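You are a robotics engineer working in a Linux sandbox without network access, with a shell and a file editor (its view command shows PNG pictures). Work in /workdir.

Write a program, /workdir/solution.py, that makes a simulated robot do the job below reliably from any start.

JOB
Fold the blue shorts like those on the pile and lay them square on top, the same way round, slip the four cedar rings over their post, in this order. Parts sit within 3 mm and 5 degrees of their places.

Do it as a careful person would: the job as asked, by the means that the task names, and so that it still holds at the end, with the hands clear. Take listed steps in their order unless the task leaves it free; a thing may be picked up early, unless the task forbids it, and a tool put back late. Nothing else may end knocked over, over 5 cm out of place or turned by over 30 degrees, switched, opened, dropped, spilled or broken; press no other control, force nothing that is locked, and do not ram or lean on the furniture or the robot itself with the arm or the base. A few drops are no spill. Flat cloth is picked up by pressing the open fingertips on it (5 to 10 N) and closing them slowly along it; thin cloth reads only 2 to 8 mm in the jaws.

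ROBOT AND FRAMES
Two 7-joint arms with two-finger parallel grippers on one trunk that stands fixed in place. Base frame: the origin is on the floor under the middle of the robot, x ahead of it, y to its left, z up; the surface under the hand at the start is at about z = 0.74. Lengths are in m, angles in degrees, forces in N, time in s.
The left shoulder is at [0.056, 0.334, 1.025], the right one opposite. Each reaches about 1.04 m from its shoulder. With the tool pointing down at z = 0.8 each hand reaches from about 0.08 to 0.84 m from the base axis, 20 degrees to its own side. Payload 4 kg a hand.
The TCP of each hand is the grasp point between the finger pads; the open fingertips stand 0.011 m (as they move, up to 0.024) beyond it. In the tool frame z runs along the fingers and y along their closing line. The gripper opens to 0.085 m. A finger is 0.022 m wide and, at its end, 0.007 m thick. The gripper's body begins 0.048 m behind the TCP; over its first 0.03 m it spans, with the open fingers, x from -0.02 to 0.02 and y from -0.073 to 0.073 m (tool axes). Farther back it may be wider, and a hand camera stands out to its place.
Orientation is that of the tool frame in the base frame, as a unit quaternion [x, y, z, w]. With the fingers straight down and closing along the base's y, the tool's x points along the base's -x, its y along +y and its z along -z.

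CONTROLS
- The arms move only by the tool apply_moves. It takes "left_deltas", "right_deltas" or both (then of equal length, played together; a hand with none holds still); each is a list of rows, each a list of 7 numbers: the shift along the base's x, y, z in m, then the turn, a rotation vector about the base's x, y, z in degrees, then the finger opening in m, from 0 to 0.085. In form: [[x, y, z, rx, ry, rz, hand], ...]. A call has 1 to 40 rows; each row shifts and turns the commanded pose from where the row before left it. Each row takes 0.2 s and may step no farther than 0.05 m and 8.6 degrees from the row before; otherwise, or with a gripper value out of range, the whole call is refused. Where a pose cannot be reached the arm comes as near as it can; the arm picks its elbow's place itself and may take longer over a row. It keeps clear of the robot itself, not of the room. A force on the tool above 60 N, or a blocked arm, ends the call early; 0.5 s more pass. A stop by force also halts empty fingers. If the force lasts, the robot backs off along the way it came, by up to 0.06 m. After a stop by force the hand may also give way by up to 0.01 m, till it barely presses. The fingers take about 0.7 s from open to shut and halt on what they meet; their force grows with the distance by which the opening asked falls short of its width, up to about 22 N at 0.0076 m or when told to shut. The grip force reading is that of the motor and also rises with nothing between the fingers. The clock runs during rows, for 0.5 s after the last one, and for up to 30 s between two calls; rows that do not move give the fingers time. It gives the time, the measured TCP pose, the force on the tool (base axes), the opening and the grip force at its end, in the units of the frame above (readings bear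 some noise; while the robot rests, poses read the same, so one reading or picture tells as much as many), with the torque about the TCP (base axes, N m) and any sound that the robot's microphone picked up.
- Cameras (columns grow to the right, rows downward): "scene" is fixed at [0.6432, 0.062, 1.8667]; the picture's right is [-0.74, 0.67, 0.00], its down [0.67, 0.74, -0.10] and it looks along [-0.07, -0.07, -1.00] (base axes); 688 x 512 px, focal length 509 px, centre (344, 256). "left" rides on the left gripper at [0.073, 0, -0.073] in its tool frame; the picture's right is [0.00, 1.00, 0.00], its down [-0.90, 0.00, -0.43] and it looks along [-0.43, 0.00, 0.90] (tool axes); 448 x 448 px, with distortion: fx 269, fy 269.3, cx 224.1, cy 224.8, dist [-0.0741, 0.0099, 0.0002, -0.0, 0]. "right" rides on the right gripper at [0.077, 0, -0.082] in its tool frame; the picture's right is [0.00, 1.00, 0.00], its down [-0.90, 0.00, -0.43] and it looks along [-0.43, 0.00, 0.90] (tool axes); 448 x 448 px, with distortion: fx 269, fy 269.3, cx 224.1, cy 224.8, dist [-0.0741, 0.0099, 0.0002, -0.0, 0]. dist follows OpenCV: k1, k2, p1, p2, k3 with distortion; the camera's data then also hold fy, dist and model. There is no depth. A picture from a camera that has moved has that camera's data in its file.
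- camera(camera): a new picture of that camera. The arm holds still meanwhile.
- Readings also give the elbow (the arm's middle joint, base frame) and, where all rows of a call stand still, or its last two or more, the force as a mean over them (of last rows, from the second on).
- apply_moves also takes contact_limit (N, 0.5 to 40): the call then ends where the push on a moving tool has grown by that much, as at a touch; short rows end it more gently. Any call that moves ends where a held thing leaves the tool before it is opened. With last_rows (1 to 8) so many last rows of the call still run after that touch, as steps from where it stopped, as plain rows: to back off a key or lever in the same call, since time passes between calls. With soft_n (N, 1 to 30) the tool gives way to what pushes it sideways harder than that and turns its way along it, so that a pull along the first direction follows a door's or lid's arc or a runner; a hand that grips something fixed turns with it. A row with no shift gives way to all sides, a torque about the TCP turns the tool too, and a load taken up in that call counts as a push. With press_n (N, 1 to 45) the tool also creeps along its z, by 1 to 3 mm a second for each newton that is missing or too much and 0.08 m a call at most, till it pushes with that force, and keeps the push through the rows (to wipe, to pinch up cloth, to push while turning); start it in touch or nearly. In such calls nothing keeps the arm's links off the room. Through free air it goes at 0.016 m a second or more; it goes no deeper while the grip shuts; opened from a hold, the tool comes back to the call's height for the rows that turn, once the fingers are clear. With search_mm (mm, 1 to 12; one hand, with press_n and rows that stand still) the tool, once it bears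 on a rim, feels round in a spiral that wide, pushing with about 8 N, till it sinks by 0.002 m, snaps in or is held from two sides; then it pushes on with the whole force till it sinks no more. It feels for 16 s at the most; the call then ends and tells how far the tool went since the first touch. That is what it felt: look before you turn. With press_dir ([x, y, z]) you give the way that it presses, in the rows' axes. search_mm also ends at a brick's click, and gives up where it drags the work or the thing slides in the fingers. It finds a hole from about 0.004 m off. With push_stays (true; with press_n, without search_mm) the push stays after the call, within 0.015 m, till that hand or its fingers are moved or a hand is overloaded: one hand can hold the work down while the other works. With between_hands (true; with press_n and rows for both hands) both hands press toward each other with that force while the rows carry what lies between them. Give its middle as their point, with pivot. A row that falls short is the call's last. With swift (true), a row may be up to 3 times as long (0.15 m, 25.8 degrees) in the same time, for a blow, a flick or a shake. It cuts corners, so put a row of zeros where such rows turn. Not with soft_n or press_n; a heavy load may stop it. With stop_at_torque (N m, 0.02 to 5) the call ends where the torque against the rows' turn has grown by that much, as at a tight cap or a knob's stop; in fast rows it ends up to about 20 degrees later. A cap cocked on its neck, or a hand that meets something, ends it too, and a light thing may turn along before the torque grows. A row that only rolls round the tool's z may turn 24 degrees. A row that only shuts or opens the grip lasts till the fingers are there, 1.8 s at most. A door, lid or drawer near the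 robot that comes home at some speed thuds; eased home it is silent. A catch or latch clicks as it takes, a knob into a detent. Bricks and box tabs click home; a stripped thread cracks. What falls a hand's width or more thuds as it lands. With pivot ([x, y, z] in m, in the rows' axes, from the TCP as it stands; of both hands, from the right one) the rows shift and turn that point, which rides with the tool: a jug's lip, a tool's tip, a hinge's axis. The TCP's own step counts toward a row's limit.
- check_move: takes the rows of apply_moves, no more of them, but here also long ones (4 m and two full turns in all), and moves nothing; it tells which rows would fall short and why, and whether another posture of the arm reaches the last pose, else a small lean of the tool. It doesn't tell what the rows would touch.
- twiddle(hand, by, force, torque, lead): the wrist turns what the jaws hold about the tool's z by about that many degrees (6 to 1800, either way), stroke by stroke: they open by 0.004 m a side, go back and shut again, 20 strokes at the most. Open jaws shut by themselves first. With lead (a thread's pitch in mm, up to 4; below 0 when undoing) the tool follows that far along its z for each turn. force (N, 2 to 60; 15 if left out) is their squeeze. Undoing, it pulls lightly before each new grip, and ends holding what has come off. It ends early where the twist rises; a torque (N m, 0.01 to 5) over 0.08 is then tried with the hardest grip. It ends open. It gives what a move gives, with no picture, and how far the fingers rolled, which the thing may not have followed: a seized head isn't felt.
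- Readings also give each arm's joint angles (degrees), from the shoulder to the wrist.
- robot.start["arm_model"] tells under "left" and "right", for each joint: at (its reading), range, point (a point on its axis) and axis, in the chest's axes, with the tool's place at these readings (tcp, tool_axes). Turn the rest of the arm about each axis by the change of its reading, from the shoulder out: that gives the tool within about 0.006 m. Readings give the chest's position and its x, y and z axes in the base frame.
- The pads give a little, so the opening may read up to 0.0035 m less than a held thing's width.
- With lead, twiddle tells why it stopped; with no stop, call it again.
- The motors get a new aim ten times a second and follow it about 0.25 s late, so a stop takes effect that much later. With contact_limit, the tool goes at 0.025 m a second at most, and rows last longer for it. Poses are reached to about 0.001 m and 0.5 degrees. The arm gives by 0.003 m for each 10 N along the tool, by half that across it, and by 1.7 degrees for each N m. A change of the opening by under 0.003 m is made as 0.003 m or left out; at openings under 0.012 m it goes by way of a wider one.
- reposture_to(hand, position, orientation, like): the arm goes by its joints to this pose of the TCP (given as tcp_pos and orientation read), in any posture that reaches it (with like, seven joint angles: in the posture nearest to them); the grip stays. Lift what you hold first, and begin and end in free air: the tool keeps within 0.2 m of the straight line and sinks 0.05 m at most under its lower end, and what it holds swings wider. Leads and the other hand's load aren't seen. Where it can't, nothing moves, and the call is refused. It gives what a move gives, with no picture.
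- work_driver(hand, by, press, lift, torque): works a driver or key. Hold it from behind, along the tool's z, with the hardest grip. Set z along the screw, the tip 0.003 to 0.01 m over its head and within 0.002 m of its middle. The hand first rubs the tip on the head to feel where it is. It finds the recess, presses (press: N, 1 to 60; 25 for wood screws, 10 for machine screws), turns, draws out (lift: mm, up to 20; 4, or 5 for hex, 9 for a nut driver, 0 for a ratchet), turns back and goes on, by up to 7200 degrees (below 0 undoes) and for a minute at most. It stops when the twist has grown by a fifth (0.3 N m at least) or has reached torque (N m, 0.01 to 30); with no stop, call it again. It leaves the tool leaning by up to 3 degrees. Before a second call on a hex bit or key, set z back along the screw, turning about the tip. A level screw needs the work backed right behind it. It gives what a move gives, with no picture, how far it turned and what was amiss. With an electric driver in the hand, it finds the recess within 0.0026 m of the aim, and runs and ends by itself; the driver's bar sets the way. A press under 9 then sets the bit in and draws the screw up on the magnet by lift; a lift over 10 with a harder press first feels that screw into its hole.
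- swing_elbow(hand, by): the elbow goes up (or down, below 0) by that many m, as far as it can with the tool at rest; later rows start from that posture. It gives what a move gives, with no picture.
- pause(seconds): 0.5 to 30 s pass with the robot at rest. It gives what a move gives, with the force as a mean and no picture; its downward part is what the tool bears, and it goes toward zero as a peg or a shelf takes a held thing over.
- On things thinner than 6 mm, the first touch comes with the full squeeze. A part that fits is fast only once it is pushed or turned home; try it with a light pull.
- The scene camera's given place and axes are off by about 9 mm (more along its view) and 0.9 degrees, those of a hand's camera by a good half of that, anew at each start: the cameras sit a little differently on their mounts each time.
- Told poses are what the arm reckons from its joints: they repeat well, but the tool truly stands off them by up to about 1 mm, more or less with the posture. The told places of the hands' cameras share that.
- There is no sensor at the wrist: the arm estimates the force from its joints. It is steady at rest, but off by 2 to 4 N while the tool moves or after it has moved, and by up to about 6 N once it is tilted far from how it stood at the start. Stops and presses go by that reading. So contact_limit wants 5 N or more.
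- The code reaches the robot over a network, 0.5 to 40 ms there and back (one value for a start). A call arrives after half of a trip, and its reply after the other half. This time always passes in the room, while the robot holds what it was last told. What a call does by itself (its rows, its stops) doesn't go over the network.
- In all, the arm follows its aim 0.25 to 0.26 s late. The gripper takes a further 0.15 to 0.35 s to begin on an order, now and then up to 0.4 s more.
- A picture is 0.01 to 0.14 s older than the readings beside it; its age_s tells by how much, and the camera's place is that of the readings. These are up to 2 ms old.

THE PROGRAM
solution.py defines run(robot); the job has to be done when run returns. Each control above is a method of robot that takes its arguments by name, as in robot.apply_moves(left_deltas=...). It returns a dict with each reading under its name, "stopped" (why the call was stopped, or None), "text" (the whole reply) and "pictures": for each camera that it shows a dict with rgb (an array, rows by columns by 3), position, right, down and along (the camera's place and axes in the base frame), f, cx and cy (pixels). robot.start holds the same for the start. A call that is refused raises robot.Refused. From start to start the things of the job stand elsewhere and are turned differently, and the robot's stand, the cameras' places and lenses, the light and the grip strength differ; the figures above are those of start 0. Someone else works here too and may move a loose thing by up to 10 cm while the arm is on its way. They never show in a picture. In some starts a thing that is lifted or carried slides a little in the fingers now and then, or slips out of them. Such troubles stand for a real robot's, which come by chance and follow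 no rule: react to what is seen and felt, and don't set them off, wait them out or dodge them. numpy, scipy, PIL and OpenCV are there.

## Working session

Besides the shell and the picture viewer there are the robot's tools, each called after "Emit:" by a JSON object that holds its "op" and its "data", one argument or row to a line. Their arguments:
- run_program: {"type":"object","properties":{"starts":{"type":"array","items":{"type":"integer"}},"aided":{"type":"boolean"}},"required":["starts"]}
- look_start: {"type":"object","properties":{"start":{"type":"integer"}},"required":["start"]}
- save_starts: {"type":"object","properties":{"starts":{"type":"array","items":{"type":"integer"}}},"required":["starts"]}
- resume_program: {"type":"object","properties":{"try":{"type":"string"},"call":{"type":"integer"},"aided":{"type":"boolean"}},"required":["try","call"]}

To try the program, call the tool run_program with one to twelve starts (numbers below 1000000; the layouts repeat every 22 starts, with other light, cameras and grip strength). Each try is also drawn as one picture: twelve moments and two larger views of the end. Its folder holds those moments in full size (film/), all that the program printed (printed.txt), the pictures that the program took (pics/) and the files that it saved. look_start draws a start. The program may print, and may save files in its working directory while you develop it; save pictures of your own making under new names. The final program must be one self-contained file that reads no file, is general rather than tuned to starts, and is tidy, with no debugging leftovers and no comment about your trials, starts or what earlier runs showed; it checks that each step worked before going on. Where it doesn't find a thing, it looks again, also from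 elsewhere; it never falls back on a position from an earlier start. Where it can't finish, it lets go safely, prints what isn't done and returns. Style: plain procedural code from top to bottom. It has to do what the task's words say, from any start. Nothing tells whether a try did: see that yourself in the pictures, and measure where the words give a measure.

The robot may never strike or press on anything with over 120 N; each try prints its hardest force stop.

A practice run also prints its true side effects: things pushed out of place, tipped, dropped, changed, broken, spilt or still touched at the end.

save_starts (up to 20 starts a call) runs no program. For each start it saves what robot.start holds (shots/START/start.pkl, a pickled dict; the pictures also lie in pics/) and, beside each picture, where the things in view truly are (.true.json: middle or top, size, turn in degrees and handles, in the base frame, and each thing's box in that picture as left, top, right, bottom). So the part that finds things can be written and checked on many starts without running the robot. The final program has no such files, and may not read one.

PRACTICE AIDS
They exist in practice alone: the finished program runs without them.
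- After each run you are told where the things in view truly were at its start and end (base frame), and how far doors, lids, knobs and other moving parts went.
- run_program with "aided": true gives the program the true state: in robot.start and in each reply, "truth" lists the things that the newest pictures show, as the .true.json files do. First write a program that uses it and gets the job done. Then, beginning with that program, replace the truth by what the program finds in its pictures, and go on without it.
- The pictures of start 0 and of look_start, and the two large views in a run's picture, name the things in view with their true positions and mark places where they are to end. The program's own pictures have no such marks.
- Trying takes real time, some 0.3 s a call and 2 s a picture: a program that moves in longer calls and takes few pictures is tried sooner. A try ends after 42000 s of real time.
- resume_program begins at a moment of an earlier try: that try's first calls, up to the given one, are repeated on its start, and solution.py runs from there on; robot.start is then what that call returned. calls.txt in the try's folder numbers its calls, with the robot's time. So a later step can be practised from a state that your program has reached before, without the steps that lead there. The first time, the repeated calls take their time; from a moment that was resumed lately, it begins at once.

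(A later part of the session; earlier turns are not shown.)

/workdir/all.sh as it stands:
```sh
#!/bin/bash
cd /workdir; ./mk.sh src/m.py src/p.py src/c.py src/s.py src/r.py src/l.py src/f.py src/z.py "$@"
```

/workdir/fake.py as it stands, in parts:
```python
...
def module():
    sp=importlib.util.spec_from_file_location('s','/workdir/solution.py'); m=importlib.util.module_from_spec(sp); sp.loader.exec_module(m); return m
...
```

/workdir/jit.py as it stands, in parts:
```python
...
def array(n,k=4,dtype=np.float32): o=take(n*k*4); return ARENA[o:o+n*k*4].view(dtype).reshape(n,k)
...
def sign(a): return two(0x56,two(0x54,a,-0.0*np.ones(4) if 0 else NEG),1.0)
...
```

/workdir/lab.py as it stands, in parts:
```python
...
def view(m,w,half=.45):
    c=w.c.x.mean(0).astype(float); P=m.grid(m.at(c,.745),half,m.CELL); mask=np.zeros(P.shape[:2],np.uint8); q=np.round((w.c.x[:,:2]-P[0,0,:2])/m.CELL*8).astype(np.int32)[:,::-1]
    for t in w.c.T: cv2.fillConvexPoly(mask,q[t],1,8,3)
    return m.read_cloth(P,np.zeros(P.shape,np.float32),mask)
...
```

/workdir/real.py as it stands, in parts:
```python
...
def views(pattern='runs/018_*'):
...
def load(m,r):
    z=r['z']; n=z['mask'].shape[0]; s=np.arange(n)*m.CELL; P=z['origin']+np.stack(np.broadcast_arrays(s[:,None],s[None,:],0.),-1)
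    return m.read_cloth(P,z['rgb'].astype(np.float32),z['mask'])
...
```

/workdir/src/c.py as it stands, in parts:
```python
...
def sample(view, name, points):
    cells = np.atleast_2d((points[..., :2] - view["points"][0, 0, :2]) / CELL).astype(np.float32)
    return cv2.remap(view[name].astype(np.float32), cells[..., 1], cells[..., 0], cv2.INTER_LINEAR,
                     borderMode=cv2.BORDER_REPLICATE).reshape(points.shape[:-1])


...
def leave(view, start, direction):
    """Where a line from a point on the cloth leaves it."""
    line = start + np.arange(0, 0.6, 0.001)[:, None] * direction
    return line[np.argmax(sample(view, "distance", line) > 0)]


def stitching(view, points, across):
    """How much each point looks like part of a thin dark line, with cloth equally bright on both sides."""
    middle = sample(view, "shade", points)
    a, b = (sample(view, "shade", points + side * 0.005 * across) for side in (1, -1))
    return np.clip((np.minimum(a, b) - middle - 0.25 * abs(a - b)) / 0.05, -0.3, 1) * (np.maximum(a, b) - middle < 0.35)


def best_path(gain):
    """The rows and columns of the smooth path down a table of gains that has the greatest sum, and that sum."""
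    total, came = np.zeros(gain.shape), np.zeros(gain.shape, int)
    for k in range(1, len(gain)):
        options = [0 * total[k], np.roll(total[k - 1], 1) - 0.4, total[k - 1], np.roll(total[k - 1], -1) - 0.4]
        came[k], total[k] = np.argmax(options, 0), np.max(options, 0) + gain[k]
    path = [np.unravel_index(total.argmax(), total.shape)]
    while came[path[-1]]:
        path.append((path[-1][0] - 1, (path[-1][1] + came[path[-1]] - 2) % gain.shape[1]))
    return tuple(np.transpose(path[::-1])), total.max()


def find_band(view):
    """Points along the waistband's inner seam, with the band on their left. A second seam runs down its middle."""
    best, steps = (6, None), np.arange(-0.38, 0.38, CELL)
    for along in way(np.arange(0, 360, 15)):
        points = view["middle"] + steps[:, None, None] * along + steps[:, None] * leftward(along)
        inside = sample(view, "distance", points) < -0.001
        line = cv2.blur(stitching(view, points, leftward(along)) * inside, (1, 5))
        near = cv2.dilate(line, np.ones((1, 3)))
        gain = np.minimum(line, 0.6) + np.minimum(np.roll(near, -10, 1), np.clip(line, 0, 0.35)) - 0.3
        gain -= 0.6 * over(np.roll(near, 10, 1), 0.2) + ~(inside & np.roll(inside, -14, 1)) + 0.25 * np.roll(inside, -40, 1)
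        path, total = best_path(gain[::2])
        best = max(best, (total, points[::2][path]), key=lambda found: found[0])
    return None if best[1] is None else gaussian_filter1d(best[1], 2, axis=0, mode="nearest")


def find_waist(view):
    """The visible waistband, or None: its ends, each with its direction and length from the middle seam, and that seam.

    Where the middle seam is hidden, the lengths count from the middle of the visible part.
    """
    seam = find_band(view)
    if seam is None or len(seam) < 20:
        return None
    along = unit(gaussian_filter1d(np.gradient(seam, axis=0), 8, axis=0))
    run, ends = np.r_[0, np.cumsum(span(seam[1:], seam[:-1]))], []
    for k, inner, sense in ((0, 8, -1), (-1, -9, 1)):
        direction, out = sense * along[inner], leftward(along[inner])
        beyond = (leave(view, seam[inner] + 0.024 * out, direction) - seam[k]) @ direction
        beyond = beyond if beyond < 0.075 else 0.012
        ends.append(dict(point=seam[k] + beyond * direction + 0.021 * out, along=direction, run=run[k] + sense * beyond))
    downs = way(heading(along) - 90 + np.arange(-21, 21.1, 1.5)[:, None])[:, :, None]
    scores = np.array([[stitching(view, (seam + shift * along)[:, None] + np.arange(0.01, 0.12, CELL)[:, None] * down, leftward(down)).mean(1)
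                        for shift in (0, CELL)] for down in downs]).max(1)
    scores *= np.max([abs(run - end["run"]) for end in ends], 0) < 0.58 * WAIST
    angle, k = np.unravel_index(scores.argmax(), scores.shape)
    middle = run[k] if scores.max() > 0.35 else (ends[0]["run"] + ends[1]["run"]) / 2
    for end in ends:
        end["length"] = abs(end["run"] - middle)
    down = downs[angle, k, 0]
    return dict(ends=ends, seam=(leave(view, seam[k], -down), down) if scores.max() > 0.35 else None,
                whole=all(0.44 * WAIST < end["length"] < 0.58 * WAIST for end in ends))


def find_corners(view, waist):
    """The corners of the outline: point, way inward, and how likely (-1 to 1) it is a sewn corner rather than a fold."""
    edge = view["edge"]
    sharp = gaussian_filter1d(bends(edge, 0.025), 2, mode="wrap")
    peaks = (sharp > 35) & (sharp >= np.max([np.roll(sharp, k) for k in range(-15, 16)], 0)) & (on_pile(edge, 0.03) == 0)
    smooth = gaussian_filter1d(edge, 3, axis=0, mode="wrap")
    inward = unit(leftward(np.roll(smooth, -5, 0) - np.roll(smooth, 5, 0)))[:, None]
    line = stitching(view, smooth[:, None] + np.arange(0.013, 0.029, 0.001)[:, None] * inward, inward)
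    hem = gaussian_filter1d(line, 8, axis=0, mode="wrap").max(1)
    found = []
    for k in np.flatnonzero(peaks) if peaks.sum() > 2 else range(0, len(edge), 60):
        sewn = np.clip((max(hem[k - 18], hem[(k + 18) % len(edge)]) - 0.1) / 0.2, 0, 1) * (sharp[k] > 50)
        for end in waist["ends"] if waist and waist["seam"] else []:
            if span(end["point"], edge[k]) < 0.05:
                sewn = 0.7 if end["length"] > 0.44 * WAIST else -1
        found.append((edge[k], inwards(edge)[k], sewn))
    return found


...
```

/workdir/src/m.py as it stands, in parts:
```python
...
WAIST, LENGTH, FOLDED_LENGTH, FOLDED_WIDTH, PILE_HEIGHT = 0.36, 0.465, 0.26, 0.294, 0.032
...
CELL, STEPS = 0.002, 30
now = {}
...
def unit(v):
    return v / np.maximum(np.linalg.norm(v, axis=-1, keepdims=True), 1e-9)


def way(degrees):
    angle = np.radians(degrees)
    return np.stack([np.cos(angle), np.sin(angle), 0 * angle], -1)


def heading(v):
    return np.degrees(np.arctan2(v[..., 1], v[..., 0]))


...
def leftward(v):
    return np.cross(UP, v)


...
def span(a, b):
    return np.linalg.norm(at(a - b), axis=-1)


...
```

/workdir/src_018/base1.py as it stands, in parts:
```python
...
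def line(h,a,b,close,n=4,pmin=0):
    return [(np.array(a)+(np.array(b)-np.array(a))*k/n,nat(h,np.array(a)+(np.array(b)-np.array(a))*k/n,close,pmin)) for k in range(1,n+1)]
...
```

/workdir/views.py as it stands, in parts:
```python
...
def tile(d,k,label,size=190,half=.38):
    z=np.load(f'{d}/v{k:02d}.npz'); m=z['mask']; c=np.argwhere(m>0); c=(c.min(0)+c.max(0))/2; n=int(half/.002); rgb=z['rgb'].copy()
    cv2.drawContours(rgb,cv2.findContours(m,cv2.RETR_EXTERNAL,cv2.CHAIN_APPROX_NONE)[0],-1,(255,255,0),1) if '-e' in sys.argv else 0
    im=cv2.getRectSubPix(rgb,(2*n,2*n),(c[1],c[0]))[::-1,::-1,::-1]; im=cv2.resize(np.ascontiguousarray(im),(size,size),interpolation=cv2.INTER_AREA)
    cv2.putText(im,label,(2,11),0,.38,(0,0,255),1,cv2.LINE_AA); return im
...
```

View /workdir/v/a.png

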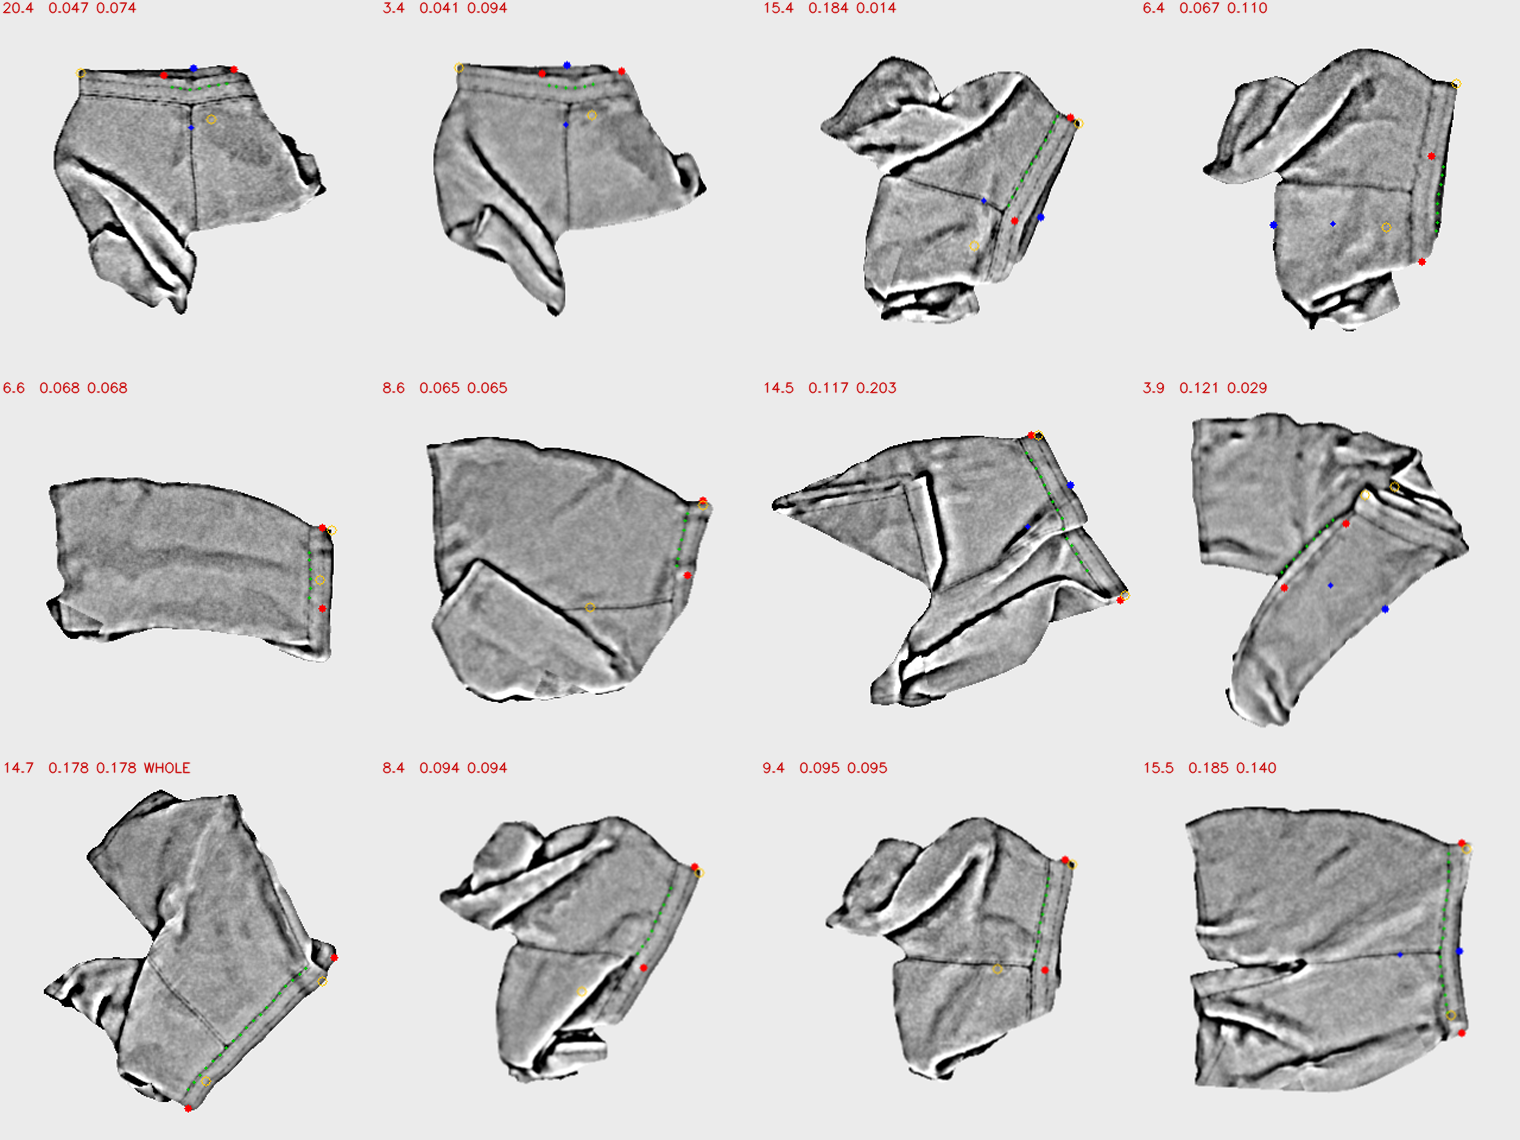

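```bash
cd /workdir && cat > t8.py <<'EOF'
import sys,real,cv2,numpy as np
from fake import module
m=module(); V={v['name']:v for v in real.views()}
# strips along the band, from hand-read picture places (380 px tiles)
L={'20.4':((84,97),(185,104)),'3.4':((82,93),(185,103)),'15.4':((296,118),(245,210)),'6.4':((292,85),(274,188)),'6.6':((309,155),(309,265)),'8.6':((305,135),(293,215)),'9.4':((289,110),(271,240)),'15.5':((309,95),(303,190)),'14.7':((303,212),(200,318)),'8.4':((294,115),(262,190))}
ims=[]
for n,(a,b) in L.items():
    v=real.load(m,V[n]); c=np.argwhere(v['mask']>0); c=(c.min(0)+c.max(0))/2
    P=lambda q: v['points'][0,0]+m.CELL*np.r_[c-(np.array(q[::-1])-190)*320/380,0]
    a,b=P(a),P(b); u=m.unit(b-a); l=m.leftward(u); l*=np.sign(l@(a-v['middle']))
    pts=np.linspace(a,b,150)[:,None]+np.arange(-.04,.06,.0005)[:,None]*l
    s=m.sample(v,'shade',pts); s-=np.median(s[:,:60],1,keepdims=True); im=cv2.cvtColor(np.clip(170+s*500,0,255).astype(np.uint8),cv2.COLOR_GRAY2BGR)
    pl=np.full((150,200,3),255,np.uint8); pr=np.median(s,0); cv2.polylines(pl,[np.int32(np.c_[np.arange(200),np.clip(40-pr*600,0,149)])],0,(0,0,0),1,cv2.LINE_AA)
    for k in range(0,200,20): cv2.line(pl,(k,0),(k,8),(0,0,255))
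    cv2.putText(pl,n,(2,140),0,.45,(0,0,200)); ims.append(np.vstack([im,pl]))
cv2.imwrite('v/a.png',np.vstack([np.hstack(ims[k:k+5]) for k in (0,5)]))
EOF
python t8.py
```

```text
(no output)
```

View /workdir/v/a.png

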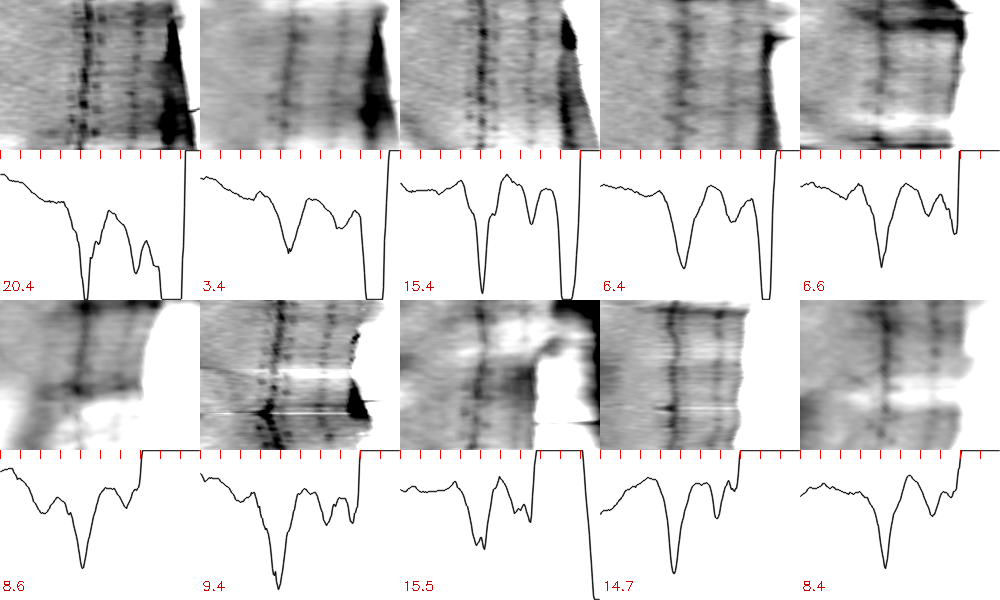

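```bash
cd /workdir && python - <<'EOF'
s=open('src/c.py').read()
a=s.index('def stitching'); b=s.index('def best_path')
s=s[:a]+'''def stitching(view, points, across, width=0.005, depth=0.05):
    """How much each point looks like part of a thin dark line, with cloth equally bright on both sides."""
    middle = sample(view, "shade", points)
    a, b = (sample(view, "shade", points + side * width * across) for side in (1, -1))
    return np.clip((np.minimum(a, b) - middle - 0.1 * abs(a - b)) / depth, -0.3, 1) * (np.maximum(a, b) - middle < 0.38)


'''+s[b:]
a=s.index('def find_band'); b=s.index('def find_waist')
s=s[:a]+'''def find_band(view):
    """Points along the waistband's seam, with the band on their left: a faint line runs 24 mm out, and an edge 40 mm out."""
    best, steps = (4, None), np.arange(-0.38, 0.38, CELL)
    for along in way(np.arange(0, 360, 15)):
        points = view["middle"] + steps[:, None, None] * along + steps[:, None] * leftward(along)
        inside, shade = sample(view, "distance", points) < -0.001, sample(view, "shade", points)
        seam, faint = (cv2.blur(stitching(view, points, leftward(along), *size) * inside, (1, 5)) for size in ((0.01, 0.08), (0.006, 0.03)))
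        step = np.clip(abs(np.roll(shade, 2, 1) - np.roll(shade, -2, 1)) / 0.12 - 0.7, 0, 1)
        faint, edge, broken = (np.roll(cv2.dilate(cv2.blur(sign, (1, 5)), np.ones((1, wide))), -out, 1)
                               for sign, wide, out in ((faint, 3, 12), (step, 5, 20), (step, 5, 9)))
        gain = seam * (0.3 + 0.35 * edge + 0.35 * faint) + 0.15 * (edge + faint) - 0.5 * broken - 0.45
        path, total = best_path((gain - ~(inside & np.roll(inside, -14, 1)))[::2])
        best = max(best, (total, points[::2][path]), key=lambda found: found[0])
    return None if best[1] is None else gaussian_filter1d(best[1], 2, axis=0, mode="nearest")


'''+s[b:]
open('src/c.py','w').write(s)
EOF
export OMP_NUM_THREADS=1; ./all.sh; time python t7.py 20.4 3.4 15.4 6.4 6.6 8.6 14.5 3.9 14.7 8.4 9.4 15.5
```

```text
real	0m12.020s
user	0m22.583s
sys	0m0.328s
```

View /workdir/v/a.png

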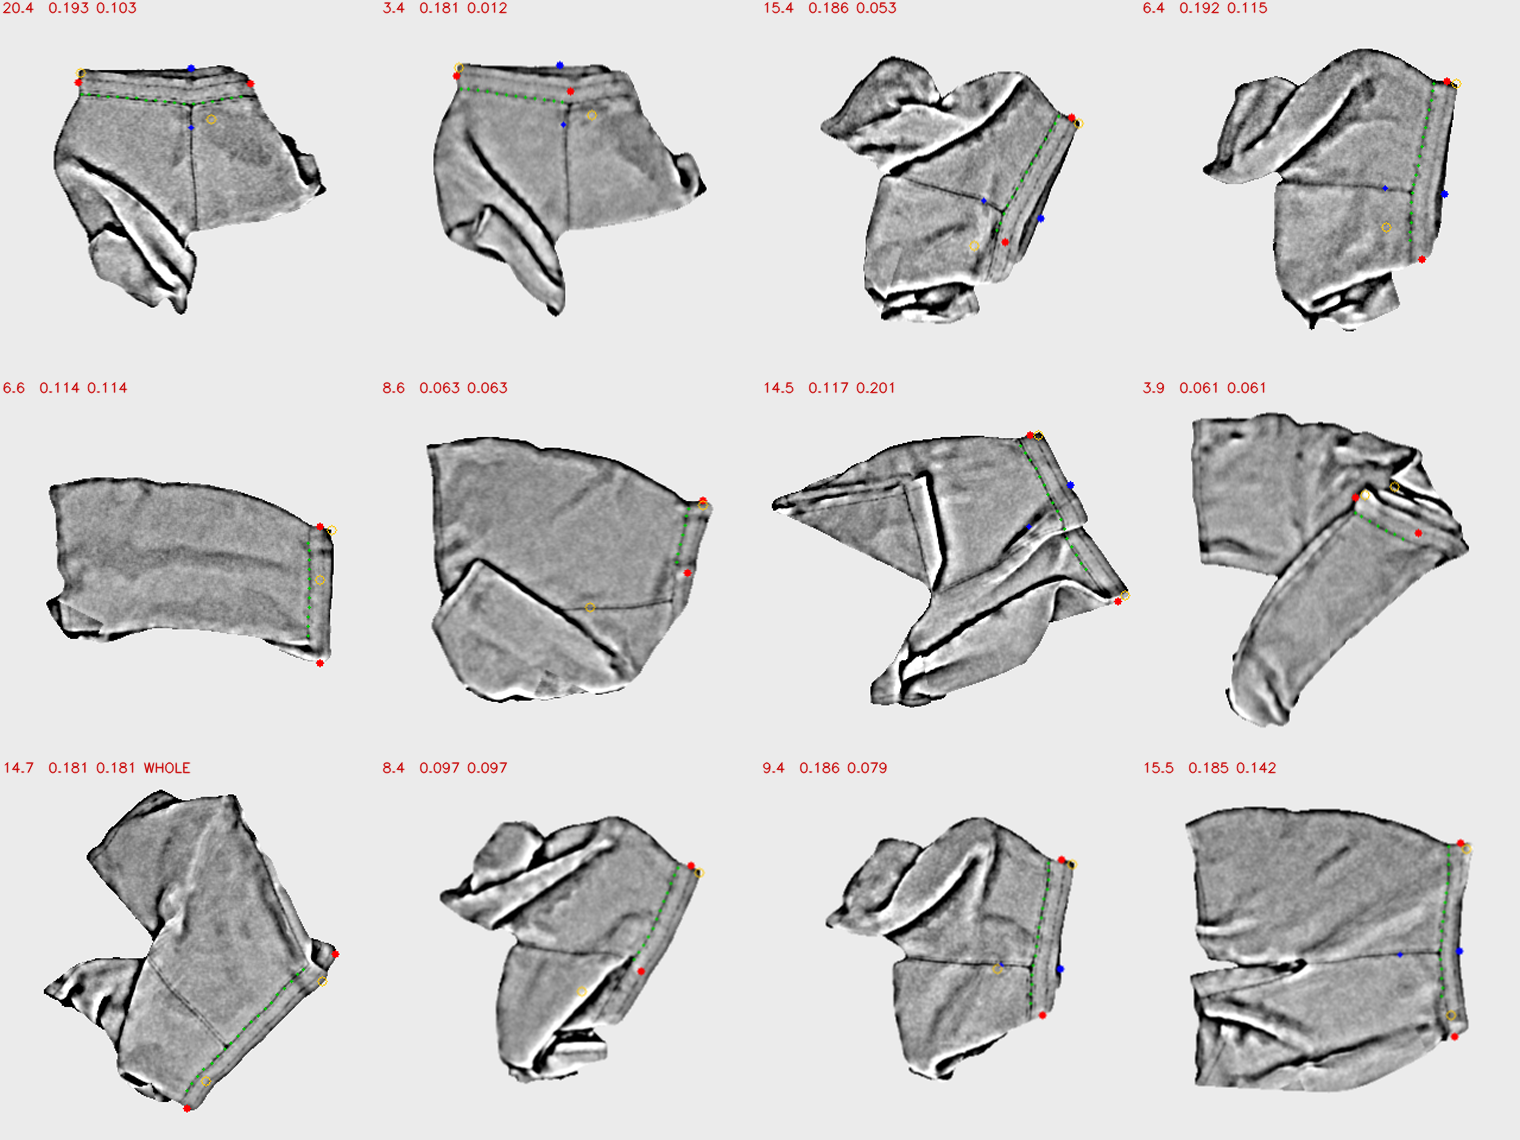

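```bash
cd /workdir && python - <<'EOF'
s=open('src/c.py').read()
a=s.index('def find_waist'); b=s.index('def find_corners')
s=s[:a]+'''def find_middle_seam(view, band, along):
    """Where the middle seam meets the band (an index) and its direction, or None."""
    downs = way(heading(along) - 90 + np.arange(-21, 21.1, 1.5)[:, None])[:, :, None]
    scores = []
    for down in downs:
        lines = (band + np.array([0, CELL])[:, None, None] * along)[:, :, None] + np.arange(0.012, 0.15, CELL)[:, None] * down
        beside = [sample(view, "shade", lines.reshape(-1, lines.shape[2], 3) + np.tile(offset * leftward(down), (2, 1, 1)))
                  for offset in (-0.013, -0.007, 0.007, 0.013)]
        even = np.clip(2 - np.ptp(beside, axis=0) / 0.08, 0, 1).reshape(lines.shape[:-1])
        scores.append(np.max([(stitching(view, line, leftward(down), 0.006) * weight).mean(1) for line, weight in zip(lines, even)], 0))
    angle, k = np.unravel_index(np.argmax(scores), np.shape(scores))
    now["score"] = np.max(scores)
    return (k, downs[angle, k, 0]) if np.max(scores) > 0.38 else None


def find_waist(view):
    """The visible waistband, or None: its ends, each with its direction and length from the middle seam, and that seam.

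    Where the middle seam is hidden, the lengths count from the middle of the visible part.
    """
    band = find_band(view)
    if band is None or len(band) < 20:
        return None
    along = unit(gaussian_filter1d(np.gradient(band, axis=0), 8, axis=0))
    run, ends = np.r_[0, np.cumsum(span(band[1:], band[:-1]))], []
    for k, inner, sense in ((0, 8, -1), (-1, -9, 1)):
        direction, out = sense * along[inner], leftward(along[inner])
        beyond = (leave(view, band[inner] + 0.024 * out, direction) - band[k]) @ direction
        beyond = beyond if beyond < 0.075 else 0.012
        ends.append(dict(point=band[k] + beyond * direction + 0.021 * out, along=direction, run=run[k] + sense * beyond))
    seam = find_middle_seam(view, band, along)
    middle = run[seam[0]] if seam else (ends[0]["run"] + ends[1]["run"]) / 2
    for end in ends:
        end["length"] = abs(end["run"] - middle)
    return dict(ends=ends, seam=seam and (leave(view, band[seam[0]], -seam[1]), seam[1]),
                whole=all(0.44 * WAIST < end["length"] < 0.58 * WAIST for end in ends))


'''+s[b:]
s=s.replace("- 0.5 * broken - 0.45","- 0.4 * broken - 0.38")
open('src/c.py','w').write(s)
s=open('t6.py').read()
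s=s.replace("t=''\n","t=f\"T{m.now.pop('score',0):.2f}\"\n")
open('t6.py','w').write(s)
EOF
export OMP_NUM_THREADS=1; ./all.sh; time python t6.py 0 72
```

```text
real	0m45.465s
user	0m48.344s
sys	0m3.203s
```

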